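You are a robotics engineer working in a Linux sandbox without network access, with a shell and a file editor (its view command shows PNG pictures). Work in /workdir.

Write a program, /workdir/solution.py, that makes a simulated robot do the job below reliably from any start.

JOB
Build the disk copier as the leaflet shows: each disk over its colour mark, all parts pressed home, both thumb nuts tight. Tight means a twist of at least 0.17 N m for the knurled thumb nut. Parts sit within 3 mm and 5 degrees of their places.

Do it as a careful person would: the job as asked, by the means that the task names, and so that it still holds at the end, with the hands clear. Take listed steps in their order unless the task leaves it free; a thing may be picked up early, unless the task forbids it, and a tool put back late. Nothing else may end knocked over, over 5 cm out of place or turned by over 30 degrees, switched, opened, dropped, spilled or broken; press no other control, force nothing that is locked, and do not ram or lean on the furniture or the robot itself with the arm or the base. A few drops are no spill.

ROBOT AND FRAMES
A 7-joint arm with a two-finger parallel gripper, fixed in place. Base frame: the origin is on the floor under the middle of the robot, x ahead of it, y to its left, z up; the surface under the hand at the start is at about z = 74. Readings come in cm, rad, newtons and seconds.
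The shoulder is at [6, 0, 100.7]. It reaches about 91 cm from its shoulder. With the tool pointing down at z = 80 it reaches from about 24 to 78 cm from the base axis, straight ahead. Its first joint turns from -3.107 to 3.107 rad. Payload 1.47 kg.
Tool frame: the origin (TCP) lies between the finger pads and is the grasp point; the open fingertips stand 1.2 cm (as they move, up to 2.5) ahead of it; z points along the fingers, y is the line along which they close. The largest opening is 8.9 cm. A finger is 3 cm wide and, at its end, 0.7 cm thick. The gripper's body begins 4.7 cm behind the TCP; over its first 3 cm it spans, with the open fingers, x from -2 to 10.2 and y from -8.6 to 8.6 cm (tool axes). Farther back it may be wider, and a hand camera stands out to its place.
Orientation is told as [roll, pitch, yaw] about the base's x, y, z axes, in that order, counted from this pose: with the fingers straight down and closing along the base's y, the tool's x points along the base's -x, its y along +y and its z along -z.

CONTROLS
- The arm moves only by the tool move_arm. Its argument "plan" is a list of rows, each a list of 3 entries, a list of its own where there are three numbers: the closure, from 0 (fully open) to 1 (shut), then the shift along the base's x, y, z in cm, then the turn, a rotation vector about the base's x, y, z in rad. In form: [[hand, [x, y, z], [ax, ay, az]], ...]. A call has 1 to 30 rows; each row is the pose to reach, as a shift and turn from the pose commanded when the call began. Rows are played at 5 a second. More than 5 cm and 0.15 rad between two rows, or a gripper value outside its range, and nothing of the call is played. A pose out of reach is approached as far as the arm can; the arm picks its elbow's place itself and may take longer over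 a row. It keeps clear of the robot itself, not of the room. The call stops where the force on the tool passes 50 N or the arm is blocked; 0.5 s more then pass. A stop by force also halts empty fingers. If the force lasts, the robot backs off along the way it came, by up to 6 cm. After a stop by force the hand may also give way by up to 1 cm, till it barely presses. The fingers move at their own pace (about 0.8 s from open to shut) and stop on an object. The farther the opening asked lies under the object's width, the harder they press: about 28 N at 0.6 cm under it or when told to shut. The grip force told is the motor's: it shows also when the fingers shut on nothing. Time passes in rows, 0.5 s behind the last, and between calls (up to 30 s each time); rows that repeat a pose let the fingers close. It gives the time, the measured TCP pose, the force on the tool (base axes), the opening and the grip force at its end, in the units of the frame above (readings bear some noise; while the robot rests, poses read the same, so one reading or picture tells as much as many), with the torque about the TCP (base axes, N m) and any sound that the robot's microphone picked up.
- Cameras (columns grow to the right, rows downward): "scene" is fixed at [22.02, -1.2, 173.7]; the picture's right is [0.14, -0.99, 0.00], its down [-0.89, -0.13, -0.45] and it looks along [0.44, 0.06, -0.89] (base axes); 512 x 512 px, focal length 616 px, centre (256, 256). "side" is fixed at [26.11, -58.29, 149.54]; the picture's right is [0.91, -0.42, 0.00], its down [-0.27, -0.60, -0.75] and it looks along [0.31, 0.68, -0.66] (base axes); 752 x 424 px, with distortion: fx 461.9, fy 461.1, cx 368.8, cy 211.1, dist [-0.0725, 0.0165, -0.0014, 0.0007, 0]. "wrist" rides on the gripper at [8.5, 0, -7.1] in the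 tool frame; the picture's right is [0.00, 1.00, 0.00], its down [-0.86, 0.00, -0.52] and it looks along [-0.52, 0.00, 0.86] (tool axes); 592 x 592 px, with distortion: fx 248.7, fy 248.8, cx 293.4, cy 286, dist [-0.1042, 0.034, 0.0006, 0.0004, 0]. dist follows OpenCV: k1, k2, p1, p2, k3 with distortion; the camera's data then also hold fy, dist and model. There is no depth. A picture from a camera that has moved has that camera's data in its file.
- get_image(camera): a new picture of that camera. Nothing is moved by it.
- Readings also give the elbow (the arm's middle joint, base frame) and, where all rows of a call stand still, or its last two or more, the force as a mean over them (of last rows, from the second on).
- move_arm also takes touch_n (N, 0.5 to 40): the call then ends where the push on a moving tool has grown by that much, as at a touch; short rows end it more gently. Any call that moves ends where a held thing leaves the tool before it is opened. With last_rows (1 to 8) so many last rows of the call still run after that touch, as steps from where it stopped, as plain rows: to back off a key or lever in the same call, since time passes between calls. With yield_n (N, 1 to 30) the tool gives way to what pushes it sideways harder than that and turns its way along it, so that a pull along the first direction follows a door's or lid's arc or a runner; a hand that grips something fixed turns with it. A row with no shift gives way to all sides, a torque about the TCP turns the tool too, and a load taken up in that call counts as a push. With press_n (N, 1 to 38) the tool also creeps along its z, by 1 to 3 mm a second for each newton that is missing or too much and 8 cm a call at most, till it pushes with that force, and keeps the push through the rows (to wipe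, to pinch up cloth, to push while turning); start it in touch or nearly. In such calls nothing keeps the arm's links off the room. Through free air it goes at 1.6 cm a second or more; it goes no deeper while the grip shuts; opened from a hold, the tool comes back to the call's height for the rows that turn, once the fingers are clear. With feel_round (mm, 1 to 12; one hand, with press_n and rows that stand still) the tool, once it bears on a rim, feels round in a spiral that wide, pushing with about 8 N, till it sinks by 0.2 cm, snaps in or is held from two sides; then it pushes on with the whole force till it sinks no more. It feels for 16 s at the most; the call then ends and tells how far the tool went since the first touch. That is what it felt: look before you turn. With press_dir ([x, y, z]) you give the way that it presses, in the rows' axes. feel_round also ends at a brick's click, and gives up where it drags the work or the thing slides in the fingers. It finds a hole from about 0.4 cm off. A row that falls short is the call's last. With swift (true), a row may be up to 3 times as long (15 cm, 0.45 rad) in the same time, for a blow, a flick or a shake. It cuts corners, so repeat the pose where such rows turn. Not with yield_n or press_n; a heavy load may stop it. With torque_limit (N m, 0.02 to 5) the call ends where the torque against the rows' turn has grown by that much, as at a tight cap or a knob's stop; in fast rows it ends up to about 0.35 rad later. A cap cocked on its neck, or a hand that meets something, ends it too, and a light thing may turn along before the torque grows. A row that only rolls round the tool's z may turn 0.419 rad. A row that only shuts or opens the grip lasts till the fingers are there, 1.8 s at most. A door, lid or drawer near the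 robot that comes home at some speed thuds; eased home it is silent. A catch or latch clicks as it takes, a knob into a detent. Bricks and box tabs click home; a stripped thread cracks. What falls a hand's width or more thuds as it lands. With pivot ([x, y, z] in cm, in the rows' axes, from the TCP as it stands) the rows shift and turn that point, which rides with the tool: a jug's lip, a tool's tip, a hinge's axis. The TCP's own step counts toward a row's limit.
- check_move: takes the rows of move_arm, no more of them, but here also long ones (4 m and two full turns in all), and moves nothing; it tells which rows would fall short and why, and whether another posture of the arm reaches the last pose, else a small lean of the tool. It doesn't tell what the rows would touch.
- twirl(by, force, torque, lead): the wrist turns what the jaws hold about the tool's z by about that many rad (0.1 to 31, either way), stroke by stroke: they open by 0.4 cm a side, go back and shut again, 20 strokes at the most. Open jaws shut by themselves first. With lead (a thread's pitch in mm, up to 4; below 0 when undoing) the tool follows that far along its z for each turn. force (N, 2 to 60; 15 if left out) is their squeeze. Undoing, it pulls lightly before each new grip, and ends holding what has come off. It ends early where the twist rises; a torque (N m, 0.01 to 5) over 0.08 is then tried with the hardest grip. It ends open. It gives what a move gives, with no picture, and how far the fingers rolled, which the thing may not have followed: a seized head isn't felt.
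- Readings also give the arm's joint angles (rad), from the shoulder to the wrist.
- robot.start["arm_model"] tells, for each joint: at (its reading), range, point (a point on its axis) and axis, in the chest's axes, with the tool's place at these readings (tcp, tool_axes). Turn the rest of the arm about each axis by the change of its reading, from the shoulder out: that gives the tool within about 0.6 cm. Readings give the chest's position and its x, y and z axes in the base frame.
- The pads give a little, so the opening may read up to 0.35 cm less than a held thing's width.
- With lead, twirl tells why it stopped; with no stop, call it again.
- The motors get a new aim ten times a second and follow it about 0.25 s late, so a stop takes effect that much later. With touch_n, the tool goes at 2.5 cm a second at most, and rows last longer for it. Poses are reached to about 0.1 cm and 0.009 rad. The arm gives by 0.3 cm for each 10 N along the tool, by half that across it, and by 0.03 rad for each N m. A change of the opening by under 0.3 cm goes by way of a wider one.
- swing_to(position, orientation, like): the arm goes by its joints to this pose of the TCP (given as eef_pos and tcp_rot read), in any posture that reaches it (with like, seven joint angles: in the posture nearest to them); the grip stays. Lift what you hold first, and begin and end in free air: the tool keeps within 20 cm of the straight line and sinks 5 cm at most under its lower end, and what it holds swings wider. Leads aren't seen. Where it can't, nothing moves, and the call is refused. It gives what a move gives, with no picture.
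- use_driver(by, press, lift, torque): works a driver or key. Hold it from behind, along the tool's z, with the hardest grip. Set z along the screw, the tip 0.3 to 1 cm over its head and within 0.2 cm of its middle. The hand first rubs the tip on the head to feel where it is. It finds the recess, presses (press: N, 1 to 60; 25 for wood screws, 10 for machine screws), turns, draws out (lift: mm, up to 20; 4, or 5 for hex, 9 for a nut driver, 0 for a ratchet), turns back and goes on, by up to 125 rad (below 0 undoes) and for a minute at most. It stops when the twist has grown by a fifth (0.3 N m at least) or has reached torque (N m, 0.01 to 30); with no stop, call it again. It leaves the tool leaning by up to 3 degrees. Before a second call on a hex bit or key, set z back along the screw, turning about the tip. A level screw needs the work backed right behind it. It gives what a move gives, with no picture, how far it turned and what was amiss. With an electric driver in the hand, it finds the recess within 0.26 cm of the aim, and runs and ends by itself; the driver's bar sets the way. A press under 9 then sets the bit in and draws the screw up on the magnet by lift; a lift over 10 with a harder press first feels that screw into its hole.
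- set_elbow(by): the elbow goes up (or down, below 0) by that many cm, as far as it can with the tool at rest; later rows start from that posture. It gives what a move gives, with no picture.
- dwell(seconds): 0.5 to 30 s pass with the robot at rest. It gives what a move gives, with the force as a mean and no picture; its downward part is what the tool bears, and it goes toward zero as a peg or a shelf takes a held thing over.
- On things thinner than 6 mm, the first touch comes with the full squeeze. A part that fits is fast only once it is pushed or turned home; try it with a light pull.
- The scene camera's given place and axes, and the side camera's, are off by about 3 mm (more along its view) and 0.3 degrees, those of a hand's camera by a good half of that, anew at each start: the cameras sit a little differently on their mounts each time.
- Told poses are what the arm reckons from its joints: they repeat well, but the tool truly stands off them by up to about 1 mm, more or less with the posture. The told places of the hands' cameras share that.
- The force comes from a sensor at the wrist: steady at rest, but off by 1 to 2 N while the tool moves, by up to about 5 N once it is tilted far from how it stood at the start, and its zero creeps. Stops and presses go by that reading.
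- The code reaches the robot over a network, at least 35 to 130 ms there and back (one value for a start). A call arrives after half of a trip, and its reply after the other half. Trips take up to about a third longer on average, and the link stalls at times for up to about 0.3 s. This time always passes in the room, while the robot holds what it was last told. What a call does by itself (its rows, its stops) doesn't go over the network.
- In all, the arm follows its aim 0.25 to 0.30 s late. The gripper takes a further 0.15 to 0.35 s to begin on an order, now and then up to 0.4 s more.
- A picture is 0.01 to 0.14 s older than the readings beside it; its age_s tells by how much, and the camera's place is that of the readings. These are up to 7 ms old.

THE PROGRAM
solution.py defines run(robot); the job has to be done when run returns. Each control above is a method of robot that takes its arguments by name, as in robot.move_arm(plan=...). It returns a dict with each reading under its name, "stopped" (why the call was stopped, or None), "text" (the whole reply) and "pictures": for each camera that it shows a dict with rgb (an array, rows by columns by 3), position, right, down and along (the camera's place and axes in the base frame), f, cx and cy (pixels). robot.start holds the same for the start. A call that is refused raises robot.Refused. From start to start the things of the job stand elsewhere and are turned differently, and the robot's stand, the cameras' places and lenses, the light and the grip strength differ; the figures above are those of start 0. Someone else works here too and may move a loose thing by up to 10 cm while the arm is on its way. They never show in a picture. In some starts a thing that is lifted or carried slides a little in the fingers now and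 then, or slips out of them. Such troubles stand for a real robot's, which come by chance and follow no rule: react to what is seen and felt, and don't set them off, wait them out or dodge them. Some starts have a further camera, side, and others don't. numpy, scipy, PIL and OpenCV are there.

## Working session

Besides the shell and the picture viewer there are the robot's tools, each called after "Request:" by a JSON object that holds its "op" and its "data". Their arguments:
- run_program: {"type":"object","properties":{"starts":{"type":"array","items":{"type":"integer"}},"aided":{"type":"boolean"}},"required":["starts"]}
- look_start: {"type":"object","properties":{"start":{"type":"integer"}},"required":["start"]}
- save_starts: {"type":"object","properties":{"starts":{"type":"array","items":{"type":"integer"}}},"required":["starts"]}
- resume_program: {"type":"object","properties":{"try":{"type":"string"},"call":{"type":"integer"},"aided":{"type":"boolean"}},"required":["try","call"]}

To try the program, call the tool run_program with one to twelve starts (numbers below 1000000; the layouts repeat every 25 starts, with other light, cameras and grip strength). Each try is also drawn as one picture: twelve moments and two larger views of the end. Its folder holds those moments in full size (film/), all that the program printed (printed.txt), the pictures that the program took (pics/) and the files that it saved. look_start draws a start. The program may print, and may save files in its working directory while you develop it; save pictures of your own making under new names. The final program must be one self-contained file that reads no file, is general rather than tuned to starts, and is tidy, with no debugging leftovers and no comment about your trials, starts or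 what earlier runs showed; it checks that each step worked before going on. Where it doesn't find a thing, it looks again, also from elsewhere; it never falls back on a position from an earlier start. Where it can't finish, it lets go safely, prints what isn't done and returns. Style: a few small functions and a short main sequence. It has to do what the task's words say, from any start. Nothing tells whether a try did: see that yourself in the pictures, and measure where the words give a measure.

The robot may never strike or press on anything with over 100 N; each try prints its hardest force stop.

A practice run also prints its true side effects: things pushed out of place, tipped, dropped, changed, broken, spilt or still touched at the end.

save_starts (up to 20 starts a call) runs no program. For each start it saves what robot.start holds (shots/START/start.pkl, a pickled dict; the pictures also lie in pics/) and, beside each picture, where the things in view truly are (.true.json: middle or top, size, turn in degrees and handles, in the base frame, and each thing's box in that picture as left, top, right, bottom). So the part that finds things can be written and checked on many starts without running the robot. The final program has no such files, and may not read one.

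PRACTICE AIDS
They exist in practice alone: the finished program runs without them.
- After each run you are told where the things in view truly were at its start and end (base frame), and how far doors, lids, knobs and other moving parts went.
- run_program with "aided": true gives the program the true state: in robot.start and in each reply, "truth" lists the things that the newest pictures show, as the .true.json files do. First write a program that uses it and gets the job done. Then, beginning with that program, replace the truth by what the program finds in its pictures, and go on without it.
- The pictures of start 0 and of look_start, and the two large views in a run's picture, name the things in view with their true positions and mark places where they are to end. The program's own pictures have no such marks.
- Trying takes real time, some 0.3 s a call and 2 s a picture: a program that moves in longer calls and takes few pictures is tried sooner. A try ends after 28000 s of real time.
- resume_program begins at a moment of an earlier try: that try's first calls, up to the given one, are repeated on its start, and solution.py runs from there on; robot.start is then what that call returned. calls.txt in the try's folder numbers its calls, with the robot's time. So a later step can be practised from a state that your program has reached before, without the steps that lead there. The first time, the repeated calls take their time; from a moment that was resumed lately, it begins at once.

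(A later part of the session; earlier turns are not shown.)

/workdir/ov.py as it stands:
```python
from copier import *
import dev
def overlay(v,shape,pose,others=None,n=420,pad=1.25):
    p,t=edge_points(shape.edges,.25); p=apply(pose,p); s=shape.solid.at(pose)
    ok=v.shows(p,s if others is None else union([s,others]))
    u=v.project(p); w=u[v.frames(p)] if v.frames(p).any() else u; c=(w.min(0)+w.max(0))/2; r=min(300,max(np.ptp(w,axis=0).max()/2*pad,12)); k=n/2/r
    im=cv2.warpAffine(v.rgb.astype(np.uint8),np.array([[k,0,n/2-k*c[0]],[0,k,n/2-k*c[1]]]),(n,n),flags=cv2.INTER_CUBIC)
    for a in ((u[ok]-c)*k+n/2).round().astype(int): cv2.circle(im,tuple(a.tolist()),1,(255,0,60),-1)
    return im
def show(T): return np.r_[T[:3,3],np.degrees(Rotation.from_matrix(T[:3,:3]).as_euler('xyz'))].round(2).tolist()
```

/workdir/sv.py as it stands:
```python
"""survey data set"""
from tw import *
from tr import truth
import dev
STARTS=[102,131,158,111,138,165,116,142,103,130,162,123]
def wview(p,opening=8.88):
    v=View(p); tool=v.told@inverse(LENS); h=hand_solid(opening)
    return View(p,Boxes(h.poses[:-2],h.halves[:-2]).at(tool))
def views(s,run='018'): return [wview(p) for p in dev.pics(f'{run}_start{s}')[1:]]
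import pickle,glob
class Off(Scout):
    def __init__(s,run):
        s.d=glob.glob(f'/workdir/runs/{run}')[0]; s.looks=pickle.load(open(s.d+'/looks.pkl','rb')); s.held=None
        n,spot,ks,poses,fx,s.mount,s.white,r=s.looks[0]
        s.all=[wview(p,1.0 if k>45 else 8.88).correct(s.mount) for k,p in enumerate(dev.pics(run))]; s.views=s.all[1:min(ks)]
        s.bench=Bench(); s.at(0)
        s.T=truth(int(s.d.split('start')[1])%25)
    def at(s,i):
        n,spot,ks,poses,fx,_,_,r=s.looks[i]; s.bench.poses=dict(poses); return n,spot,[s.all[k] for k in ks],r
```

```bash
cd /workdir && cat src/60_job* src/70_main*; cat dx.py; cat ev.sh lg.sh
```

```text
# ---------------------------------------------------------------- handling

NUDGES = [0.075 * np.sqrt(k) * np.array([np.cos(2.4 * k), np.sin(2.4 * k)]) for k in range(22)]
Goal = namedtuple("Goal", "holder place depth")      # a pose in a holder's frame, at the bottom of a slot that deep


class Handler(Scout):
    """Takes parts, carries them and leaves them."""

    def __init__(self, robot):
        super().__init__(robot)
        self.origin, self.width = None, 0      # where the held part came from, and the opening that holds it
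        self.missed = []      # tool poses in which the fingers did not get a part

    def plan(self, name, grasps, goals, drawbacks, rise):
        """The best way to carry a part; it shuns grasps that have failed."""
        for missed in self.missed:
            tool = inverse(self.bench.poses[name]) @ missed
            grasps = [(width, tools, hold + 3 * nearly(tools, tool, 1.5, 0.4)) for width, tools, hold in grasps]
        return plan_carry(self.linkage, self.bench, name, grasps, goals, drawbacks, rise)

    def pick(self, name, plan):
        """Looks at a part from above and from close by, and lifts it with the planned grasp."""
        arm, poses = self.arm, self.bench.poses
        self.travel(self.overhead(poses[name] @ plan.tool))
        arm.open(plan.width + REACH_IN)
        far = arm.look()
        self.sight(name, [far], 0.3)
        grip = poses[name] @ plan.tool
        self.travel(shift(0, 0, span(SHAPES[name].solid.at(poses[name]))[1] + 1 - apply(grip, 2.6 * Z)[2]) @ grip)
        near = arm.look()
        if name in LOOSE:
            self.sight(name, [near], 0.15)
        self.sight(name, [far, near], 0.15)
        grip = poses[name] @ plan.tool
        if not arm.move(grip, 1.0, touch_n=6):
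            arm.open(0)
        if arm.closure < 1 or abs(arm.opening - plan.width) > 0.4:
            self.missed.append(grip)
            raise Trouble(f"the fingers did not get the {name}")
        error = inverse(grip) @ arm.pose
        tool = plan.tool @ shift(error[:3, 3] * (1, 0, 1)) @ turn(rotation_between(np.eye(4), error) * Y)
        self.held, self.grasp, self.width = name, inverse(tool), arm.opening
        self.origin, self.bench.holders[name] = (poses[name], self.bench.holders[name]), None
        must(arm.rise(2.5, 0.8))

    def check_grasp(self, view):
        """Finds where the part is in the fingers, in case it has slid or swung."""
        shape, tool = SHAPES[self.held], self.arm.pose
        side, closing, along = tool[:3, :3].T
        ways = np.array([[*0.04 * closing, 0, 0, 0], [*0.04 * side, 0, 0, 0], [0, 0, 0.04, *0.005 * along],
                         [0, 0, 0.6, 0, 0, 0], [*0.3 * side, 0, 0, 0], [0, 0, 0, *0.1 * closing]])
        still, slid, swung = (fit(shape, tool @ self.grasp, [view], self.bench.solids(self.held), ways[:count],
                                  apply(tool, 1.5 * Z)) for count in (3, 4, 6))
        if swung.share > max(1.35 * still.share, 1.35 * slid.share, 0.5):
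            self.grasp = inverse(tool) @ swung.pose
        elif slid.share > 1.12 * still.share:
            self.slide((slid.pose - tool @ self.grasp)[2, 3])
        return still, slid, swung

    def slide(self, rise):
        self.grasp = inverse(self.arm.pose) @ shift(0, 0, rise) @ self.arm.pose @ self.grasp

    def tool_over(self, goal, height, nudge=(0, 0)):
        return self.bench.poses[goal.holder] @ shift(nudge, height) @ goal.place @ inverse(self.grasp)

    def height_over(self, goal):
        return (self.arm.pose @ self.grasp - self.bench.poses[goal.holder] @ goal.place)[2, 3]

    def aim_at(self, holder, doubt):
        """Looks at the held part and at what it is to go into, unless it hides that."""
        view = self.arm.look()
        self.check_grasp(view)
        if self.held != "top bar":
            self.confirm(holder, [view], loose(doubt, 0.05 * doubt, 0.001))

    def hover(self, goal):
        """Carries the held part to just above a slot, taking aim on the way."""
        self.travel(self.overhead(self.tool_over(goal, goal.depth)))
        self.aim_at(goal.holder, 0.3)
        self.travel(self.tool_over(goal, goal.depth + 1.5))
        self.aim_at(goal.holder, 0.1)

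    def touch(self, goal, nudge):
        """Lets the held part down a little way into a slot; tells whether it met something."""
        self.arm.move(self.tool_over(goal, goal.depth + 1.5, nudge), touch_n=6)
        return self.arm.move(self.tool_over(goal, goal.depth - 0.7, nudge), 0.25, touch_n=4)

    def sidle(self, goal, nudge):
        """Leads a disk in corner first, pushing a wall that leans inward out of its way; tells whether it met something."""
        arm, corner = self.arm, shift(0, 3.5, 0)
        tilted = goal._replace(place=goal.place @ corner @ turn(-0.17 * X) @ inverse(corner))
        arm.move(self.tool_over(tilted, goal.depth + 1, nudge - 0.5 * Y[:2]), 1.5, touch_n=6)
        if arm.rise(-1.45, 0.25, touch_n=4):
            return True
        arm.move(self.tool_over(tilted, goal.depth - 0.45, nudge + 0.45 * Y[:2]), 0.1, touch_n=2.5)
        pivot = arm.aim @ self.grasp @ corner @ shift(0.4 * Z)
        upright = pivot @ turn(0.17 * X) @ inverse(pivot) @ arm.aim
        return arm.move(upright, 0.2, touch_n=4) or arm.move(self.tool_over(goal, goal.depth - 0.7, nudge), 0.1, touch_n=4)

    def goes_in(self, goal, nudge, enter, slack, force):
        """Tries once to push the held part down its slot, and takes it back up if it stays higher than the slack."""
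        arm, heard = self.arm, self.arm.snaps
        if not enter(goal, nudge) and self.height_over(goal) > 1:
            arm.rise(0.7 - self.height_over(goal), 0.4, touch_n=8)
        if self.height_over(goal) < 0.9 and arm.snaps == heard:
            arm.rise(-self.height_over(goal) - (0.6 if force else 0), 0.15, touch_n=force or 5)
        if arm.snaps > heard or self.height_over(goal) < slack:
            return True
        must(arm.rise(goal.depth + 1.5 - self.height_over(goal), 1.5))
        return False

    def lower(self, goal, force):
        """Puts the held part into a slot, and pushes it on to the bottom with a force; it feels for the way in."""
        self.hover(goal)
        if self.goes_in(goal, (0, 0), self.touch, 0.2, force):
            return
        if goal.depth > 1 and self.touch(goal, (0, 0.7 * np.sign(goal.place[1, 3] + 0.1))):
            self.slide(goal.depth - self.height_over(goal))
            must(self.arm.rise(1.5))
        enter = self.sidle if goal.depth > 5 else self.touch
        for nudge in NUDGES:
            if goal.depth < 1:
                self.aim_at(goal.holder, 0.1)
            if self.goes_in(goal, nudge, enter, np.clip(goal.depth - 0.7, 0.2, 0.9), force):
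                return
        raise Trouble(f"the {self.held} does not go in")

    def release(self, pose, holder=None):
        """Leaves the held part at a pose, and lifts the fingers over it."""
        name, self.held = self.held, None
        self.arm.open(self.arm.opening + LET_GO)
        self.bench.put(name, pose, holder)
        must(self.arm.rise(span(SHAPES[name].solid.at(pose))[1] + 2 - apply(self.arm.aim, 2.6 * Z)[2], 1.5))

    def set_down(self, pose, holder=None):
        """Leaves the held part in a holder's slot, or on what lies under the pose."""
        if holder in ("rack", "tray"):
            place = inverse(self.bench.poses[holder]) @ pose
            self.lower(Goal(holder, place, SLAB - place[2, 3]), 4)
        else:
            self.travel(shift(0, 0, 1.5) @ pose @ inverse(self.grasp))
            self.check_grasp(self.arm.look())
            self.arm.move(shift(0, 0, -0.7) @ pose @ inverse(self.grasp), 0.25, touch_n=3)
        self.release(pose, holder)

    def set_aside(self, name):
        """Leaves a part in its slot, or else on a free spot, upright if that can be done; tells whether it could."""
        sag = 0.6 if name in NUTS else 0      # a nut is so low that the fingertips may meet the table first
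        for goals, holder in resting_places(self.bench, name, self.shoulder):
            drawbacks = np.zeros(len(goals)) if holder else righting_costs(self.linkage, self.bench, name, goals)
            goals, drawbacks = goals[drawbacks < np.inf], drawbacks[drawbacks < np.inf]
            plan = self.plan(name, grasps_of(name), shift(0, 0, sag) @ goals, drawbacks, 3)
            if plan.cost < np.inf:
                self.pick(name, plan)
                self.set_down(goals[plan.goal], holder)
                self.sight(name, [self.arm.look()], 0.4)
                return True
        return False

    def press(self, name):
        """Presses on a part's top with the shut fingertips; tells how far above its seat it stays."""
        arm, seat = self.arm, self.bench.seat(name)
        tools = np.array([seat @ turn(k * PI / 4 * Z) @ DOWN @ turn(lean * axis)
                          for k in range(8) for axis in (X, Y) for lean in np.arange(-4, 5) * 0.12])
        tips = box(1.5, 0.7, (fingertip(0), fingertip(0))).corners() @ tools[:, :3, :3].swapaxes(1, 2)
        lowest = tips[..., 2:] < tips[..., 2:].min(1, keepdims=True) + 0.01
        tools[:, :3, 3] = apply(seat, top_of(SHAPES[name])) - (tips * lowest).sum(1) / lowest.sum(1)
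        costs = tightness(self.linkage, tools, hand_solid(0), 3, self.bench.solids(name)) + lean_cost(tools)
        if costs.min() == np.inf:
            raise Trouble(f"the fingers cannot press the {name}")
        tool = tools[np.argmin(costs + 0.1 * np.linalg.norm(rotation_between(arm.aim, tools), axis=1))]
        self.travel(self.overhead(tool))
        arm.open(0)
        self.travel(shift(0, 0, 2.5) @ tool)
        arm.rise(-3, 0.3, touch_n=4)
        arm.rise(-2.5, 0.15, touch_n=20)
        left = arm.pose[2, 3] - tool[2, 3]
        must(arm.move(shift(0, 0, 2.5) @ tool))
        return left

    def let_go(self):
        """Puts back what the fingers still hold, or else sets it down where it is, and lifts the hand clear."""
        arm = self.arm
        if self.held and arm.opening > self.width - 0.15:
            try:
                self.set_down(*self.origin)
            except Trouble:
                if self.held and arm.opening > self.width - 0.15:
                    arm.rise(TABLE - arm.aim[2, 3], 0.4, touch_n=4)
        if self.held:
            self.lost = arm.pose @ self.grasp
            self.bench.forget(self.held)
        self.held = None
        arm.open(arm.opening + LET_GO)
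        arm.rise(5, 1.5)
        self.travel(self.overhead(arm.aim))


# ---------------------------------------------------------------- the job

AWKWARD = 7      # a plan that costs more than this is worth a new grasp on the way
ATTEMPTS = 6


class Job(Handler):
    """Fits the parts to the base."""

    def plan_fitting(self, name):
        """The plan that takes a part straight to its seat, its place there, and how far above that it is left."""
        seat = self.bench.seats[name]
        choices = [(flat(*seat[:4]) @ alike, early) for alike in SHAPES[name].alike
                   for early in ((0, 1.3) if "disk" in name else (0,))]
        goals = np.array([self.bench.poses["base"] @ shift(0, 0, early) @ place for place, early in choices])
        grasps = turning_grasps() if name in NUTS else grasps_of(name)
        plan = self.plan(name, grasps, goals, [1.5 * early for _, early in choices], seat.mouth - seat.z + 2)
        return plan, *choices[plan.goal or 0]

    def make_way(self, name):
        """Stands a part where it can be taken better, or else one of its neighbours; tells whether it could."""
        return any(self.set_aside(other) for other in [name] * self.bench.astray(name) + self.bench.neighbours(name, 10))

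    def prepare(self, name):
        """Moves loose parts till there is a good way to take a part to its seat, and returns that way."""
        for moves in range(6):
            riders = [other for other in self.bench.neighbours(name, 0.6) if name == "top bar"
                      and span(SHAPES[other].solid.at(self.bench.poses[other]))[1] > TABLE + RESTS + 0.4]
            plan, place, early = self.plan_fitting(name)
            awkward = plan.cost == np.inf or (plan.cost > AWKWARD and self.bench.astray(name) and moves < 2)
            if not (riders or awkward) or not self.make_way([*riders, name][0]):
                break
        if plan.cost == np.inf:
            raise Trouble(f"the fingers cannot get at the {name}")
        return plan, place, early

    def bring(self, name):
        """Takes a part to its seat and leaves it there."""
        seat = self.bench.seats[name]
        for _ in range(3):
            plan, place, early = self.prepare(name)
            self.pick(name, plan)
            if name not in NUTS:
                force = 0 if early else 12 if seat.snaps else 5
                self.lower(Goal("base", shift(0, 0, early) @ place, seat.mouth - seat.z - early), force)
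            elif not self.start_thread(seat):
                self.set_down(*self.origin)
                self.bench.poses[name] = self.bench.poses[name] @ shift(1.2 * Z) @ turn(PI * X)      # it is upside down
                continue
            return self.release(self.bench.poses["base"] @ place, "base")
        raise Trouble(f"the {name} takes the thread neither way up")

    def wound_back(self, tool):
        """A pose of the tool, turned about its own axis so that the wrist has room for a stroke."""
        tools = np.array([tool @ turn(k * PI / 12 * Z) for k in range(24)])
        return tools[np.argmin(abs(self.linkage.solve(tools)[0][:, 6] + 1.3))]

    def start_thread(self, seat):
        """Sets the held nut on its stud and turns it till it withstands a light pull; False if it just slides over the stud."""
        arm, base = self.arm, self.bench.poses["base"]
        place = inverse(base) @ self.wound_back(base @ flat(*seat[:4]) @ inverse(self.grasp)) @ self.grasp
        goal = Goal("base", flat(*seat[:3], heading(place[:3, 0])), seat.mouth - seat.z)
        self.hover(goal)
        for nudge in NUDGES:
            must(arm.move(self.tool_over(goal, goal.depth + 0.8, nudge)))
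            arm.move(self.tool_over(goal, -0.1, nudge), 0.15, touch_n=4)
            if self.height_over(goal) < 0.25 and not arm.rise(1.5, 0.15, touch_n=6):
                return False
            turned = twist((arm.aim @ self.grasp)[:3, 3], np.array([0, 0, -0.1, 0, 0, -2.6])) @ arm.aim
            must(arm.move(turned))
            if arm.rise(0.8, 0.1, touch_n=3):
                must(arm.move(shift(0, 0, 0.05) @ turned))
                return True
        raise Trouble(f"the {self.held} does not take the thread")

    def tighten(self, name):
        """Runs a nut down its stud till the twist rises, and pulls it up well over the twist asked for."""
        arm, seat = self.arm, self.bench.seat(name)
        for turns in (4, 2, 2, 2, 2):
            tool = self.wound_back(seat @ shift(0, 0, 0.2 + fingertip(2.4) + PITCH * turns) @ DOWN)
            arm.open(2.4 + REACH_IN)
            self.travel(shift(0, 0, 3) @ tool)
            must(arm.move(tool, 1.0, touch_n=6))
            tight = "twist" in (arm.twirl(2 * PI * turns, lead=10 * PITCH, torque=0.22) or "")
            if tight:
                arm.twirl(2.0, lead=10 * PITCH, torque=0.3)
            arm.open(2.4 + REACH_IN)
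            must(arm.rise(3.5, 1.5))
            if tight:
                return
        raise Trouble(f"the {name} does not get tight")

    def stands_proud(self, name):
        """Looks whether a part stands higher than its seat; it is trouble if it is not there at all."""
        match = self.refit(name, [self.arm.look()], loose(0.05, 0.01, 0.4, 0.005))
        if match.share < 0.35:
            raise Trouble(f"the {name} does not show in its seat")
        return (match.pose - self.bench.seat(name))[2, 3] > 0.3

    def secure(self, name, heard):
        """Makes sure that a part in its seat is home: heard to snap, seen to be down, pressed or screwed tight."""
        if name in NUTS:
            self.tighten(name)
            if self.stands_proud(name):
                raise Trouble(f"the {name} has not gone down")
        elif self.arm.snaps == heard and (self.bench.seats[name].snaps or self.stands_proud(name)):
            if abs(self.press(name)) > 0.25 and self.arm.snaps == heard:
                raise Trouble(f"the {name} does not go home")

    def install(self, name):
        """Fits a part; after trouble it lets go, looks where things are and tries again."""
        heard = self.arm.snaps
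        for attempt in range(ATTEMPTS):
            try:
                if attempt:
                    self.let_go()
                    self.look_again(name)
                if not self.bench.fitted(name):
                    self.bring(name)
                return self.secure(name, heard)
            except Trouble as trouble:
                print(f"Trouble with the {name}: {trouble}.")
        raise Trouble(f"the {name} could not be fitted")


def run(robot):
    job, undone = Job(robot), list(SEATS)
    try:
        job.get_bearings()
        while undone:
            job.install(undone[0])
            undone.pop(0)
        print("The copier is built, and both nuts are tight.")
    except Trouble as trouble:
        print(f"Stopped, since {trouble}. Not done: {', '.join(undone)}.")
    try:
        job.let_go()
    except Trouble as trouble:
        print(f"The hand is not clear: {trouble}.")
"""dev: logging Job"""
import sys; sys.path.insert(0,'/workdir')
from tw import *
import copier
from dv import Log
from ov import show
import pickle,traceback,time,os
from tr import truth
KEY={'power module':'black power module','heat sink':'gold heat sink','fan':'square case fan','boot stick':'purple boot stick','dust filter':'white dust filter','base':'disk copier base','top bar':'top bar'}
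def key(n): return KEY.get(n) or ('copier memory module' if 'memory' in n else 'ribbed guide wall' if 'wall' in n else n+' caddy')
def start_no():
    try: return int(os.getcwd().split('start')[-1].split('_')[0])
    except Exception: return None
def layout():
    d=os.getcwd(); n=start_no(); os.chdir('/workdir')
    try: return truth(n%25)
    finally: os.chdir(d)
class J(Job):
    def __init__(s,R):
        Job.__init__(s,R); s.R=R; s.say=R.say; s.looks=[]; s.npic=0; look=s.arm.look
        def look2():
            v=look(); s.npic+=1; v.k=s.npic; return v
        copier.print=lambda *a:(print(*a),s.say('PRINT',*a)); s.arm.look=look2; loc=copier.locate
        def locate2(shape,spot,sights,*a):
            t=time.process_time(); r=loc(shape,spot,sights,*a); n=[k for k in SHAPES if SHAPES[k] is shape][0]
            s.say('locate',n,spot.round(1),len(sights),round(r[0],2),show(r[1]),*s.true(n,r[1]),'cpu',round(time.process_time()-t,1))
            s.looks.append((n,spot,[v.k for v,_ in sights],dict(s.bench.poses),[],s.arm.mount,s.white,r)); pickle.dump(s.looks,open('looks.pkl','wb')); return r
        copier.locate=locate2
    def true(s,n,pose):
        c=apply(pose,middle_of(SHAPES[n])); l=[t for t in s.R.truth or [] if t['name']==key(n)]
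        if not l: return ()
        t=min(l,key=lambda t:np.linalg.norm(t['centre']-c)); return 'T',(t['centre']-c).round(2).tolist(),'yaw',round(float(np.degrees(wrap(2*(np.radians(t['yaw'])-heading(pose[:3,0])))/2)),1),'tilt',t['tilt']
    def refit(s,n,v,d,*a,**k):
        m=Job.refit(s,n,v,d,*a,**k); s.say('refit',n,show(inverse(s.bench.poses[n])@m.pose),round(m.share,2),m.count,*s.true(n,m.pose)); return m
    def colour_order(s,*a):
        r=Job.colour_order(s,*a); s.say('order',r[0],round(r[1],2)); return r
    def check_grasp(s,v):
        g=s.grasp; m=Job.check_grasp(s,v); s.say('inhand',show(inverse(g)@s.grasp) if g is not s.grasp else 'same',[round(x.share,2) for x in m or ()],'TAKEN' if g is not s.grasp else '',*s.true(s.held,s.arm.pose@s.grasp))
    def lower(s,g,*a,**k):
        Job.lower(s,g,*a,**k); s.say('lowered',show(inverse(s.bench.poses[g.holder]@g.place)@s.arm.pose@s.grasp))
    def plan(s,n,*a):
        t=time.process_time(); p=Job.plan(s,n,*a); s.say('PLAN',n,round(p.cost,2),p.width,None if p.tool is None else show(p.tool@DOWN),p.goal,'cpu',round(time.process_time()-t,1)); return p
    def install(s,n):
        s.say('STEP',n,'call',s.R.n); s.dump(f'state_{s.R.n}.pkl'); Job.install(s,n)
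    def look_again(s,n):
        s.say('AGAIN',n,'call',s.R.n); s.dump(f'state_{s.R.n}.pkl'); Job.look_again(s,n)
    def set_aside(s,n): s.say('ASIDE',n); return Job.set_aside(s,n)
    def stands_proud(s,n): s.say('PROUD?'); return Job.stands_proud(s,n)
    def survey(s,r):
        try: Job.survey(s,r)
        finally:
            for n,p in s.bench.poses.items():
                if n not in s.bench.slots or n=='top bar': s.say('AT',n,show(p),*s.true(n,p))
    def slide(s,r): s.say('slide',round(r,2)); Job.slide(s,r)
    def press(s,n):
        r=Job.press(s,n); s.say('pressed',r); return r
    def fresh(s,run):
        import glob; f=min(glob.glob(f'/workdir/runs/{run}/state_*.pkl'),key=lambda f:int(f.split('_')[-1][:-4])); aim=s.arm.aim; s.load(f); s.arm.aim=aim; s.arm.closure=0.0
        s.travel(raised(s.linkage,aim,TABLE+HIGH))
    def dump(s,f='state.pkl'): pickle.dump((s.bench,s.arm.mount,s.arm.aim,s.arm.closure,s.held,s.grasp,s.white),open(f,'wb'))
    def load(s,f): s.bench,s.arm.mount,s.arm.aim,s.arm.closure,s.held,s.grasp,s.white=pickle.load(open(f,'rb')); s.arm.sure=False
def runner(main):
    def run(robot):
        R=Log(robot)
        try: main(R,R.say)
        except Exception: R.say(traceback.format_exc())
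        import resource; R.say('cpu',round(time.process_time()),'MB',resource.getrusage(0).ru_maxrss//1024)
    return run
#!/bin/sh
# ev.sh run_start 'from' 'to'
./lg.sh $1 | awk -v a="$2" -v b="$3" '$0~a{f=1} f{print} f&&$0~b{exit}' | grep -v -E "^refit (base|tray|rack)" | cut -c1-${4:-200}
#!/bin/sh
# condensed log: lg.sh run_start [from-pattern]
grep -v -e "pic wrist" -e "swing_to" -e "truth has" runs/$1*/log.txt | awk '!/move_arm \{.n.:/ || /stopped|heard/' | sed -e "s/move_arm //; s/'//g; s/press_dir: \[0, 0, -1\], //; s/; the commanded pose is now the measured one//; s/stopped in row/row/; s/the tool went since the first touch/went/; s/stops so far: [0-9]*, the hardest at [0-9]* N//; s/T   n o n e//; s/, /,/g; s/ t [0-9.]* / /" | cut -c1-330
```

```bash
cd /workdir && cat drops.py; ./ev.sh 025_start335 "DROP boot" "RESULT boot" 220 | head -90
```

```text
import sys; sys.path.insert(0,'/workdir')
from dx import *
import warnings; warnings.simplefilter('ignore')
class D(J):
    todrop=set()
    def pick(s,n,plan):
        J.pick(s,n,plan)
        if n in s.todrop:
            s.todrop.discard(n); a=s.arm; k=int(s.rng.integers(1,4)); c=1-(a.opening+0.5)/WIDEST
            rows=[[a.closure if i<k else c,[0,0,min(4.5*(i+1),18.0)],[0,0,0]] for i in range(7)]
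            top=raised(s.linkage,a.aim,a.aim[2,3]+18)
            for r in rows: r[1][0],r[1][1]=[float(x) for x in (top-a.aim)[:2,3]*max(0,r[1][2]-9)/18]
            s.say('DROP',n,k); stopped=a.read(s.R.move_arm(plan=rows)); a.aim=a.pose; a.sure=False
            s.R.move_arm(plan=[[1.0,[0,0,0],[0,0,0]]]*3); a.open(0); a.aim=a.pose
            raise Trouble('dev drop')
    def find_parts(s,views):
        if s.now in LOOSE: J.find_parts(s,views)
    def look_again(s,n):
        s.now=n; J.look_again(s,n); s.say('FOUND',n,show(s.bench.poses[n]),s.bench.holders[n],*s.true(n,s.bench.poses[n]))
def make(A,B,attempts=3):
  def main(R,say):
    n=start_no(); j=D(R); j.rng=np.random.default_rng(n+SEED); j.fresh(f'023_start{n}'); copier.ATTEMPTS=attempts
    plain,dropped=(A if n in (327,333,335,346) else B)
    j.todrop=set(dropped)
    for name in SEATS:
        if name in plain+dropped:
            try: j.install(name); say('RESULT',name,'ok'); print(name,'ok')
            except Trouble as t:
                say('RESULT',name,'FAILED'); print(name,'FAILED')
                try: j.let_go()
                except Trouble: pass
  return runner(main)
SEED=0
DROP boot stick 3
  #323 {n: 7,d: [0.0,0.0,18.0]} [47.93,-17.96,100.07] F [0.1,-0.4,-0.5] M [0.03,0.02,-0.01] o 2.2 0.0 heard: thud
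PRINT Trouble with the boot stick: dev drop.
AGAIN boot stick call 329
locate boot stick [ 47.5 -19.9  76. ] 4 1.4 [49.95,-17.92,76.2,116.78,88.0,-24.36] T [-0.01,0.02,0.04] yaw 69.4 tilt 90 cpu 11.1
FOUND boot stick [49.95,-17.92,76.2,116.78,88.0,-24.36] None T [-0.01,0.02,0.04] yaw 69.4 tilt 90
PLAN boot stick 11.66 1.64 [-2.16,0.0,5.13,0.0,-22.5,0.0] 1 cpu 0.4
ASIDE boot stick
PLAN boot stick 11.63 1.64 [-2.16,0.0,4.1,0.0,-22.5,0.0] 0 cpu 0.4
refit boot stick [0.0,0.03,-0.04,-0.38,0.01,-0.01] 0.85 89 T [-0.07,0.03,0.04] yaw 69.0 tilt 90
refit boot stick [0.0,-0.01,-0.06,-0.12,0.0,-0.0] 0.81 170 T [-0.11,-0.0,0.04] yaw 68.9 tilt 90
  #387 {touch_n: 6,n: 3,d: [0.05,0.03,-0.26]} [46.79,-20.44,78.34] F [0.2,-0.1,-0.4] M [0.05,-0.03,0.03] o 2.42 0.0
inhand same [0.85,0.85,0.85]  T [0.03,0.07,0.09] yaw -1.8 tilt 1
inhand same [0.87,0.86,0.9]  T [0.03,0.18,0.09] yaw -2.7 tilt 1
  #395 {touch_n: 6,n: 3,d: [0.05,0.04,0.0]} [48.01,-17.06,81.4] F [0.0,-0.6,-0.6] M [0.03,0.01,0.0] o 1.71 27.6
  #396 {touch_n: 4,n: 11,d: [0.0,0.0,-2.2]} [48.0,-17.01,79.85] F [-0.1,-0.4,-0.1] M [0.01,0.01,0.0] o 1.71 28.5 row 8: touch the 
  #397 {touch_n: 4,n: 11,d: [0.0,0.0,-1.35]} [48.0,-17.0,79.85] F [0.3,-0.4,-0.1] M [0.02,0.06,-0.02] o 1.71 28.3 row 3: touch the 
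inhand same [0.87,0.87,0.91]  T [-0.04,0.13,0.1] yaw -1.7 tilt 1
  #400 {touch_n: 6,n: 3,d: [0.01,0.01,-0.0]} [48.0,-17.02,81.37] F [0.1,-0.5,-0.7] M [0.03,0.02,0.0] o 1.71 27.8
  #401 {touch_n: 4,n: 11,d: [0.0,0.0,-2.2]} [47.99,-16.97,79.85] F [0.4,-0.4,0.0] M [0.04,0.04,-0.02] o 1.71 28.2 row 8: touch the 
  #402 {touch_n: 4,n: 11,d: [0.0,0.0,-1.34]} [47.98,-16.96,79.85] F [-0.1,-0.5,0.2] M [0.03,0.05,0.0] o 1.71 27.6 row 3: touch the 
inhand same [0.86,0.86,0.89]  T [0.04,0.08,0.11] yaw -1.7 tilt 1
  #405 {touch_n: 6,n: 3,d: [0.07,0.05,0.0]} [48.01,-16.97,81.35] F [0.0,-0.4,-0.8] M [0.01,0.02,-0.02] o 1.71 27.9
  #406 {touch_n: 4,n: 11,d: [0.0,0.0,-2.2]} [48.1,-16.94,79.85] F [-0.1,-0.4,-0.3] M [0.02,0.0,0.01] o 1.71 27.9 row 9: touch the 
  #407 {touch_n: 4,n: 11,d: [0.0,0.0,-1.34]} [48.1,-16.92,79.85] F [-0.5,-0.5,0.0] M [0.02,-0.03,0.01] o 1.71 28.2 row 3: touch the 
inhand same [0.88,0.89,0.91]  T [0.05,0.13,0.05] yaw -1.7 tilt 1
  #410 {touch_n: 6,n: 3,d: [-0.18,-0.07,-0.0]} [47.92,-17.05,81.42] F [0.3,-0.5,-0.6] M [0.05,0.05,-0.01] o 1.71 27.8
  #411 {touch_n: 4,n: 11,d: [-0.0,0.0,-2.2]} [47.92,-17.04,79.84] F [0.2,-0.5,-0.3] M [0.06,0.02,0.0] o 1.71 27.9 row 8: touch the 
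  #412 {touch_n: 4,n: 11,d: [0.0,0.0,-1.33]} [47.92,-17.03,79.84] F [0.0,-0.6,-0.2] M [0.04,0.03,-0.01] o 1.71 27.9 row 3: touch the 
inhand same [0.85,0.87,0.9]  T [-0.01,0.16,0.03] yaw -1.7 tilt 1
  #415 {touch_n: 6,n: 3,d: [0.21,-0.1,-0.0]} [48.1,-17.1,81.4] F [0.1,-0.4,-0.8] M [0.01,0.03,0.0] o 1.71 28.0
  #416 {touch_n: 4,n: 11,d: [-0.0,0.0,-2.2]} [48.12,-17.1,79.85] F [-0.1,-0.4,-0.2] M [0.0,0.01,0.0] o 1.71 28.5 row 8: touch the 
  #417 {touch_n: 4,n: 11,d: [0.0,0.0,-1.34]} [48.12,-17.08,79.85] F [0.1,-0.3,-0.2] M [0.01,0.06,-0.02] o 1.71 28.3 row 3: touch the 
inhand same [0.87,0.89,0.92]  T [-0.0,0.13,0.12] yaw -1.7 tilt 1
  #420 {touch_n: 6,n: 3,d: [-0.11,0.24,0.0]} [48.01,-16.92,81.36] F [0.2,-0.5,-0.8] M [0.02,0.03,-0.02] o 1.71 27.9
  #421 {touch_n: 4,n: 11,d: [-0.0,0.0,-2.2]} [48.01,-16.89,79.85] F [-0.2,-0.4,0.0] M [0.05,0.03,-0.02] o 1.71 27.5 row 9: touch the 
  #422 {touch_n: 4,n: 11,d: [0.0,0.0,-1.34]} [48.01,-16.88,79.85] F [0.3,-0.4,-0.1] M [0.04,0.08,-0.04] o 1.71 28.3 row 3: touch the 
inhand same [0.86,0.88,0.91]  T [0.04,0.1,0.09] yaw -1.7 tilt 1
  #425 {touch_n: 6,n: 3,d: [-0.05,-0.31,-0.0]} [47.97,-17.2,81.36] F [0.1,-0.4,-0.6] M [0.03,0.02,0.0] o 1.71 28.0
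  #426 {touch_n: 4,n: 11,d: [-0.0,0.0,-2.2]} [47.95,-17.24,79.75] F [0.2,-0.6,-0.2] M [0.02,0.08,-0.02] o 1.71 27.4 row 9: touch the 
  #427 {touch_n: 4,n: 11,d: [0.0,0.0,-1.24]} [47.94,-17.22,79.68] F [0.5,-1.2,-1.6] M [0.06,0.03,0.03] o 1.71 27.7 row 3: touch the 
inhand same [0.88,0.88,0.91]  T [0.02,0.12,0.03] yaw -1.7 tilt 1
  #430 {touch_n: 6,n: 3,d: [0.27,0.27,-0.0]} [48.22,-16.94,81.43] F [0.1,-0.8,-0.7] M [0.07,0.02,-0.01] o 1.71 27.9
  #431 {touch_n: 4,n: 11,d: [-0.0,0.0,-2.2]} [48.24,-16.89,79.84] F [0.2,0.0,0.2] M [0.01,0.07,-0.02] o 1.71 28.0 row 9: touch the 
  #432 {touch_n: 4,n: 11,d: [0.0,0.0,-1.33]} [48.23,-16.88,79.84] F [0.2,-0.4,-0.2] M [0.04,0.08,-0.03] o 1.71 27.8 row 3: touch the 
inhand same [0.86,0.88,0.9]  T [0.03,0.12,0.11] yaw -1.7 tilt 1
  #435 {touch_n: 6,n: 3,d: [-0.34,0.0,-0.0]} [47.87,-16.95,81.36] F [0.2,-0.4,-0.4] M [0.04,0.04,-0.01] o 1.71 28.3
  #436 {touch_n: 4,n: 11,d: [-0.0,0.0,-2.2]} [47.89,-16.92,79.85] F [0.3,-0.3,-0.1] M [0.03,0.03,0.0] o 1.71 28.0 row 9: touch the 
  #437 {touch_n: 4,n: 11,d: [0.0,0.0,-1.34]} [47.88,-16.92,79.85] F [0.1,-0.2,0.1] M [0.03,0.03,0.0] o 1.71 27.9 row 3: touch the 
inhand same [0.87,0.87,0.91]  T [-0.02,0.12,0.05] yaw -1.3 tilt 1
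  #440 {touch_n: 6,n: 3,d: [0.24,-0.23,-0.0]} [48.12,-17.19,81.36] F [0.3,-0.2,-0.8] M [-0.02,0.06,-0.03] o 1.71 28.1
  #441 {touch_n: 4,n: 11,d: [-0.0,0.0,-2.2]} [48.14,-17.14,79.84] F [0.5,-0.3,-0.2] M [0.01,0.05,-0.02] o 1.71 28.0 row 8: touch the 
  #442 {touch_n: 4,n: 11,d: [0.0,0.0,-1.32]} [48.12,-17.13,79.84] F [0.2,-0.2,0.2] M [-0.02,0.06,-0.02] o 1.71 28.2 row 3: touch the 
inhand same [0.88,0.88,0.9]  T [0.05,0.14,0.08] yaw -1.3 tilt 1
  #445 {touch_n: 6,n: 3,d: [0.03,0.38,0.0]} [48.14,-16.81,81.38] F [0.1,-0.3,-0.6] M [0.01,0.02,-0.01] o 1.71 27.4
  #446 {touch_n: 4,n: 11,d: [-0.0,0.0,-2.2]} [48.15,-16.79,79.87] F [0.2,-0.4,0.1] M [0.02,0.04,0.0] o 1.71 28.0 row 8: touch the 
  #447 {touch_n: 4,n: 12,d: [0.0,0.0,-1.35]} [48.15,-16.78,79.87] F [0.3,-0.3,-0.1] M [0.03,0.05,-0.01] o 1.71 28.0 row 3: touch the 
inhand same [0.88,0.89,0.92]  T [0.01,0.09,0.08] yaw -1.3 tilt 1
  #450 {touch_n: 6,n: 3,d: [-0.33,-0.3,-0.0]} [47.81,-17.09,81.39] F [0.1,-0.3,-0.5] M [0.02,0.02,0.0] o 1.71 28.2
  #451 {touch_n: 4,n: 11,d: [-0.0,0.0,-2.2]} [47.81,-17.08,79.84] F [0.4,-0.2,-0.2] M [0.03,0.05,-0.02] o 1.71 27.8 row 8: touch the 
  #452 {touch_n: 4,n: 11,d: [0.0,0.0,-1.32]} [47.8,-17.07,79.84] F [-0.3,-0.2,-0.2] M [0.02,-0.02,0.02] o 1.71 27.6 row 3: touch the 
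inhand same [0.89,0.89,0.89]  T [0.07,0.06,0.06] yaw -1.3 tilt 1
  #455 {touch_n: 6,n: 3,d: [0.47,0.02,-0.0]} [48.22,-17.07,81.41] F [0.2,-0.5,-0.4] M [0.05,0.04,-0.01] o 1.71 27.8
  #456 {touch_n: 4,n: 11,d: [-0.0,0.0,-2.2]} [48.31,-17.08,79.85] F [-0.1,-0.5,0.0] M [0.06,0.02,0.0] o 1.71 28.6 row 9: touch the 
  #457 {touch_n: 4,n: 11,d: [0.0,0.0,-1.33]} [48.31,-17.07,79.85] F [-0.1,-0.1,0.2] M [0.02,0.03,0.0] o 1.71 27.7 row 3: touch the 
inhand same [0.85,0.86,0.9]  T [0.05,0.08,0.1] yaw -1.3 tilt 1
  #460 {touch_n: 6,n: 3,d: [-0.33,0.34,-0.0]} [47.91,-16.71,81.4] F [0.2,-0.5,-0.5] M [0.04,0.04,-0.02] o 1.71 27.7
  #461 {touch_n: 4,n: 11,d: [-0.0,0.0,-2.2]} [47.94,-16.69,79.84] F [0.2,-0.3,-0.2] M [0.04,0.03,-0.01] o 1.71 28.0 row 8: touch the 
  #462 {touch_n: 4,n: 11,d: [0.0,0.0,-1.32]} [47.93,-16.68,79.84] F [0.0,-0.4,0.0] M [0.01,0.04,-0.01] o 1.71 28.0 row 3: touch the 
inhand same [0.86,0.86,0.89]  T [0.04,0.11,0.04] yaw -1.3 tilt 1
  #465 {touch_n: 6,n: 3,d: [0.06,-0.54,-0.0]} [48.03,-17.26,81.4] F [0.1,-0.3,-0.7] M [0.0,0.03,-0.01] o 1.71 28.0
  #466 {touch_n: 4,n: 11,d: [-0.0,0.0,-2.2]} [48.04,-17.25,79.85] F [0.3,-0.6,0.1] M [0.05,0.04,0.0] o 1.71 28.0 row 8: touch the 
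  #467 {touch_n: 4,n: 11,d: [0.0,0.0,-1.33]} [48.03,-17.24,79.85] F [0.0,-0.3,0.3] M [0.04,0.04,-0.02] o 1.71 27.7 row 3: touch the 
inhand same [0.81,0.82,0.87]  T [-0.01,0.15,0.04] yaw -1.3 tilt 1
  #470 {touch_n: 6,n: 3,d: [0.32,0.42,-0.0]} [48.33,-16.84,81.41] F [0.0,-0.5,-0.6] M [0.05,0.01,0.01] o 1.71 27.9
  #471 {touch_n: 4,n: 11,d: [-0.0,0.0,-2.2]} [48.35,-16.79,79.85] F [0.2,-0.1,-0.1] M [0.0,0.04,0.01] o 1.71 28.0 row 9: touch the 
  #472 {touch_n: 4,n: 11,d: [0.0,0.0,-1.33]} [48.34,-16.78,79.85] F [0.1,-0.1,0.0] M [0.02,0.06,-0.01] o 1.71 28.6 row 3: touch the 
inhand same [0.9,0.9,0.92]  T [-0.02,0.12,0.11] yaw -1.2 tilt 1
  #475 {touch_n: 6,n: 3,d: [-0.54,-0.1,0.0]} [47.81,-16.94,81.46] F [0.5,-0.2,-0.8] M [-0.01,0.06,-0.02] o 1.71 28.0
  #476 {touch_n: 4,n: 11,d: [-0.0,0.0,-2.2]} [47.85,-16.91,79.83] F [0.3,-0.1,-0.5] M [0.0,0.03,0.0] o 1.71 27.4 row 8: touch the 
  #477 {touch_n: 4,n: 11,d: [0.0,0.0,-1.31]} [47.85,-16.9,79.83] F [-0.3,-0.2,-0.1] M [0.02,0.01,0.01] o 1.71 27.6 row 3: touch the 
inhand same [0.87,0.87,0.89]  T [0.04,0.11,0.04] yaw -1.3 tilt 1
  #480 {touch_n: 6,n: 3,d: [0.48,-0.24,-0.0]} [48.21,-17.17,81.42] F [-0.1,-0.4,-0.8] M [0.01,-0.01,0.02] o 1.71 27.3
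  #481 {touch_n: 4,n: 11,d: [-0.0,0.0,-2.2]} [48.26,-17.18,79.86] F [0.1,-0.3,0.0] M [0.03,0.03,0.01] o 1.71 28.3 row 8: touch the 
  #482 {touch_n: 4,n: 11,d: [0.0,0.0,-1.33]} [48.26,-17.17,79.85] F [-0.1,-0.5,0.1] M [0.03,0.01,0.01] o 1.71 28.0 row 3: touch the 
inhand same [0.88,0.88,0.91]  T [0.02,0.08,0.09] yaw -1.3 tilt 1
  #485 {touch_n: 6,n: 3,d: [-0.16,0.49,-0.0]} [48.12,-16.76,81.39] F [0.0,-0.5,-0.8] M [0.04,0.03,0.01] o 1.71 28.1
  #486 {touch_n: 4,n: 11,d: [-0.0,0.0,-2.2]} [48.14,-16.64,79.85] F [-0.1,-0.2,0.3] M [0.03,0.05,0.0] o 1.71 28.3 row 9: touch the 
  #487 {touch_n: 4,n: 11,d: [0.0,0.0,-1.32]} [48.13,-16.63,79.85] F [0.0,-0.3,-0.2] M [0.02,0.02,-0.01] o 1.71 28.0 row 3: touch the 
inhand same [0.86,0.87,0.91]  T [0.05,0.07,0.09] yaw -1.3 tilt 1
```

```bash
cd /workdir && ./ev.sh 025_start346 "DROP boot" "RESULT boot" 220 | head -60; cat dev.py | head -60; cat fd.py
```

```text
DROP boot stick 2
  #501 {n: 7,d: [0.0,0.0,18.0]} [52.6,-21.27,100.09] F [0.3,-0.2,-0.4] M [0.07,0.05,0.02] o 2.2 0.1 heard: thud
PRINT Trouble with the boot stick: dev drop.
AGAIN boot stick call 507
locate boot stick [ 61.  -16.5  74.7] 4 1.27 [64.16,-16.21,74.39,124.43,90.0,-49.2] T [0.15,-0.04,0.01] yaw 87.2 tilt 90 cpu 8.8
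FOUND boot stick [64.16,-16.21,74.39,124.43,90.0,-49.2] None T [0.15,-0.04,0.01] yaw 87.2 tilt 90
PLAN boot stick inf 0 None None cpu 0.3
ASIDE boot stick
PLAN boot stick inf 0 None None cpu 0.3
PLAN boot stick inf 0 None None cpu 3.6
PRINT Trouble with the boot stick: the fingers cannot get at the boot stick.
RESULT boot stick FAILED
"""dev helpers: pictures, projection, triangulation"""
import numpy as np, cv2, json, glob
from scipy.spatial.transform import Rotation as Rot
from scipy.optimize import least_squares
np.set_printoptions(precision=3,suppress=True,linewidth=160)
def loadpic(path):
    d=json.load(open(path[:-4]+'.json'))
    d={k:(np.array(v,float) if isinstance(v,list) else v) for k,v in d.items()}
    d['rgb']=cv2.imread(path)[:,:,::-1].copy(); d['path']=path
    return d
def axes(p):
    u,_,vt=np.linalg.svd(np.array([p['right'],p['down'],p['along']])); return u@vt
def KD(p): return np.array([[p['f'],0,p['cx']],[0,p.get('fy',p['f']),p['cy']],[0,0,1]]),np.array(p.get('dist',np.zeros(5)),float)
def proj(p,X):
    c=(np.asarray(X,float)-p['position'])@axes(p).T
    x,y=c[...,0]/c[...,2],c[...,1]/c[...,2]; K,(k1,k2,p1,p2,k3)=KD(p); r=x*x+y*y
    g=1+r*(k1+r*(k2+r*k3))
    return np.stack([K[0,0]*(x*g+2*p1*x*y+p2*(r+2*x*x))+K[0,2],K[1,1]*(y*g+p1*(r+2*y*y)+2*p2*x*y)+K[1,2]],-1)
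def ray(p,uv):
    K,D=KD(p)
    n=cv2.undistortPointsIter(np.asarray(uv,float).reshape(-1,1,2),K,D,None,None,(3,50,1e-9)).reshape(-1,2)
    d=np.c_[n,np.ones(len(n))]@axes(p); return d/np.linalg.norm(d,axis=1)[:,None]
def onz(p,uv,z):
    d=ray(p,uv); return p['position']+d*((z-p['position'][2])/d[:,2])[:,None]
def tri(ps,uvs):
    A=np.zeros((3,3));b=np.zeros(3)
    for p,uv in zip(ps,uvs):
        d=ray(p,uv)[0];M=np.eye(3)-np.outer(d,d);A+=M;b+=M@p['position']
    return np.linalg.solve(A,b)
def rect(p,o,ex,ey,xr,yr,s):
    """plane picture; x right, y up; s px per cm"""
    xs=np.arange(xr[0],xr[1],1/s); ys=np.arange(yr[1],yr[0],-1/s)
    X=np.asarray(o,float)+xs[None,:,None]*np.asarray(ex,float)+ys[:,None,None]*np.asarray(ey,float)
    uv=proj(p,X).astype(np.float32)
    return cv2.remap(p['rgb'],uv[...,0],uv[...,1],cv2.INTER_CUBIC)
def ticks(im,xr,yr,s,step=1):
    im=np.ascontiguousarray(im)
    for x in np.arange(np.ceil(xr[0]/step)*step,xr[1],step):
        u=int(round((x-xr[0])*s)); cv2.putText(im,f'{x:g}',(u+2,12),0,0.4,(255,0,255),1)
        for y in np.arange(np.ceil(yr[0]/step)*step,yr[1],step):
            v=int(round((yr[1]-y)*s)); cv2.drawMarker(im,(u,v),(255,0,255),0,5,1)
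    for y in np.arange(np.ceil(yr[0]/step)*step,yr[1],step):
        cv2.putText(im,f'{y:g}',(2,int(round((yr[1]-y)*s))-2),0,0.4,(255,0,255),1)
    return im
def save(name,im): cv2.imwrite('/workdir/v/'+name+'.png',np.ascontiguousarray(im[:,:,::-1]))
def grid(ims,n):
    h=max(i.shape[0] for i in ims);w=max(i.shape[1] for i in ims)
    ims=[np.pad(i,((0,h-i.shape[0]),(0,w-i.shape[1]),(0,0))) for i in ims]
    ims+=[np.zeros_like(ims[0])]*(-len(ims)%n)
    return np.vstack([np.hstack(ims[i:i+n]) for i in range(0,len(ims),n)])
def pics(run,cam='wrist'): return [loadpic(f) for f in sorted(glob.glob(f'/workdir/runs/{run}*/pics/*_{cam}.png'),key=lambda f:int(f.split('/')[-1].split('_')[0]))]
def logpics(run):
    """call number in log.txt -> picture path"""
    d=glob.glob(f'/workdir/runs/{run}*')[0]
    ns=[int(l.split()[0][1:]) for l in open(d+'/log.txt') if ' pic ' in l and l.startswith('  #')]
    fs=sorted((f for f in glob.glob(d+'/pics/*.png') if not f.split('/')[-1].startswith('000')),key=lambda f:int(f.split('/')[-1].split('_')[0]))
    return dict(zip(ns,fs))
def sheet(run,ns,n=3,crop=(120,470,120,470),k=1.7,name='a'):
    L=logpics(run); out=[]
    for i in ns:
"""data set: fallen parts"""
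from sv import *
from ov import show,overlay
import re,warnings; warnings.simplefilter('ignore')
def cases(runs,want=''):
    out=[]
    for r in runs:
        lines=open(f'runs/{r}/log.txt').read().split('\n'); op=8.88; cur=None
        for l in lines:
            m=re.search(r' o ([0-9.]+) ',l)
            if m and l.startswith('  #'): op=float(m.group(1))
            if l.startswith('AGAIN'):
                cur=dict(run=r,name=l[6:].split(' call')[0],call=int(l.split()[-1]),pics=[],T=None,stage=0); out.append(cur)
            elif cur is not None:
                if ' pic ' in l and l.startswith('  #'): cur['pics'].append((int(l.split()[0][1:]),op))
                if l.startswith(('locate','FOUND')) and cur['name'] in l and ' T [' in l:
                    p=eval(re.findall(r'\[[^\]]*,[^\]]*\]',l)[0]); d=eval(re.search(r' T (\[[^\]]*\])',l).group(1))
                    pose=shift(p[:3])@turn(Rotation.from_euler('xyz',np.radians(p[3:])).as_rotvec())
                    cur['T']=(apply(pose,middle_of(SHAPES[cur['name']]))+d,int(re.search(r'tilt (\d+)',l).group(1)))
                if l.startswith(('FOUND','PRINT','RESULT')): cur=None
    return [c for c in out if want in c['name']]
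class Fall(Scout):
    def __init__(s,c):
        s.c=c; s.held=None; s.bench,s.mount,aim,_,_,_,s.white=pickle.load(open(f"runs/{c['run']}/state_{c['call']}.pkl",'rb'))
        s.L=dev.logpics(c['run']); s.bench.forget(c['name'])
    def views(s,a,b): return [wview(dev.loadpic(s.L[n]),o).correct(s.mount) for n,o in s.c['pics'][a:b]]
DISKRUNS=[f'024_start{s}' for s in (327,333,335,346)]; THIN=[f'024_start{s}' for s in (326,328,343,348)]
```

```bash
cd /workdir && grep -n "pic wrist" runs/025_start335/log.txt | awk -F'#' '{print $2}' | awk '$1>300 && $1<405{printf "%s ",$1}'; echo; ./ev.sh 025_start335 "DROP boot" "RESULT boot" 220 | tail -30; sed -n 60,80p dev.py
```

```text
306 309 317 319 334 337 343 348 355 361 364 366 369 371 374 376 378 381 384 386 392 394 399 404 
inhand same [0.9,0.9,0.92]  T [-0.02,0.12,0.11] yaw -1.2 tilt 1
  #475 {touch_n: 6,n: 3,d: [-0.54,-0.1,0.0]} [47.81,-16.94,81.46] F [0.5,-0.2,-0.8] M [-0.01,0.06,-0.02] o 1.71 28.0
  #476 {touch_n: 4,n: 11,d: [-0.0,0.0,-2.2]} [47.85,-16.91,79.83] F [0.3,-0.1,-0.5] M [0.0,0.03,0.0] o 1.71 27.4 row 8: touch the 
  #477 {touch_n: 4,n: 11,d: [0.0,0.0,-1.31]} [47.85,-16.9,79.83] F [-0.3,-0.2,-0.1] M [0.02,0.01,0.01] o 1.71 27.6 row 3: touch the 
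inhand same [0.87,0.87,0.89]  T [0.04,0.11,0.04] yaw -1.3 tilt 1
  #480 {touch_n: 6,n: 3,d: [0.48,-0.24,-0.0]} [48.21,-17.17,81.42] F [-0.1,-0.4,-0.8] M [0.01,-0.01,0.02] o 1.71 27.3
  #481 {touch_n: 4,n: 11,d: [-0.0,0.0,-2.2]} [48.26,-17.18,79.86] F [0.1,-0.3,0.0] M [0.03,0.03,0.01] o 1.71 28.3 row 8: touch the 
  #482 {touch_n: 4,n: 11,d: [0.0,0.0,-1.33]} [48.26,-17.17,79.85] F [-0.1,-0.5,0.1] M [0.03,0.01,0.01] o 1.71 28.0 row 3: touch the 
inhand same [0.88,0.88,0.91]  T [0.02,0.08,0.09] yaw -1.3 tilt 1
  #485 {touch_n: 6,n: 3,d: [-0.16,0.49,-0.0]} [48.12,-16.76,81.39] F [0.0,-0.5,-0.8] M [0.04,0.03,0.01] o 1.71 28.1
  #486 {touch_n: 4,n: 11,d: [-0.0,0.0,-2.2]} [48.14,-16.64,79.85] F [-0.1,-0.2,0.3] M [0.03,0.05,0.0] o 1.71 28.3 row 9: touch the 
  #487 {touch_n: 4,n: 11,d: [0.0,0.0,-1.32]} [48.13,-16.63,79.85] F [0.0,-0.3,-0.2] M [0.02,0.02,-0.01] o 1.71 28.0 row 3: touch the 
inhand same [0.86,0.87,0.91]  T [0.05,0.07,0.09] yaw -1.3 tilt 1
  #490 {touch_n: 6,n: 3,d: [-0.25,-0.51,-0.0]} [47.8,-17.19,81.4] F [0.3,-0.4,-0.7] M [0.02,0.04,0.0] o 1.71 27.5
  #491 {touch_n: 4,n: 11,d: [-0.0,0.0,-2.2]} [47.8,-17.17,79.86] F [0.2,0.0,-0.3] M [-0.01,0.03,0.0] o 1.71 28.3 row 9: touch the 
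  #492 {touch_n: 4,n: 11,d: [0.0,0.0,-1.33]} [47.8,-17.17,79.86] F [-0.1,-0.3,0.3] M [0.03,0.02,0.01] o 1.71 27.9 row 3: touch the 
inhand same [0.87,0.87,0.9]  T [0.03,0.06,0.06] yaw -1.3 tilt 1
  #495 {touch_n: 6,n: 3,d: [0.54,0.22,-0.0]} [48.39,-16.99,81.4] F [-0.1,-0.4,-0.8] M [0.01,0.0,0.01] o 1.71 27.6
  #496 {touch_n: 4,n: 11,d: [-0.0,0.0,-2.2]} [48.44,-16.93,79.85] F [-0.2,-0.5,0.3] M [0.08,0.01,0.01] o 1.71 27.9 row 9: touch the 
  #497 {touch_n: 4,n: 11,d: [0.0,0.0,-1.32]} [48.44,-16.93,79.85] F [0.1,-0.5,0.1] M [0.05,0.05,0.0] o 1.71 27.8 row 3: touch the 
inhand same [0.88,0.88,0.89]  T [0.08,0.07,0.07] yaw -1.2 tilt 1
  #500 {touch_n: 6,n: 3,d: [-0.54,0.2,0.0]} [47.88,-16.8,81.39] F [0.1,-0.7,-0.7] M [0.07,0.03,0.0] o 1.71 28.6
  #501 {touch_n: 4,n: 11,d: [-0.0,0.0,-2.2]} [47.9,-16.79,79.84] F [0.1,-0.2,-0.1] M [0.02,0.05,-0.01] o 1.71 28.0 row 9: touch the 
  #502 {touch_n: 4,n: 11,d: [0.0,0.0,-1.31]} [47.9,-16.78,79.84] F [0.1,-0.4,-0.1] M [0.06,0.06,-0.01] o 1.71 28.1 row 3: touch the 
inhand same [0.86,0.87,0.9]  T [-0.04,0.11,0.05] yaw -1.3 tilt 1
  #505 {touch_n: 6,n: 3,d: [0.3,-0.58,-0.0]} [48.14,-17.35,81.4] F [0.0,-0.4,-0.5] M [0.02,0.01,0.0] o 1.71 27.5
  #506 {touch_n: 4,n: 11,d: [-0.0,0.0,-2.2]} [48.16,-17.37,79.84] F [-0.4,-0.5,0.1] M [0.05,-0.01,0.01] o 1.71 28.2 row 9: touch the 
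  #507 {touch_n: 4,n: 11,d: [0.0,0.0,-1.31]} [48.16,-17.37,79.84] F [0.1,-0.3,-0.3] M [0.0,0.0,0.01] o 1.71 28.2 row 3: touch the 
PRINT Trouble with the boot stick: the boot stick does not go in.
RESULT boot stick FAILED
    for i in ns:
        im=cv2.resize(loadpic(L[i])['rgb'][crop[0]:crop[1],crop[2]:crop[3]],None,fx=k,fy=k,interpolation=cv2.INTER_CUBIC)
        cv2.putText(im,str(i),(4,18),0,.6,(255,255,0),2); out.append(im)
    save(name,grid(out,n))
```

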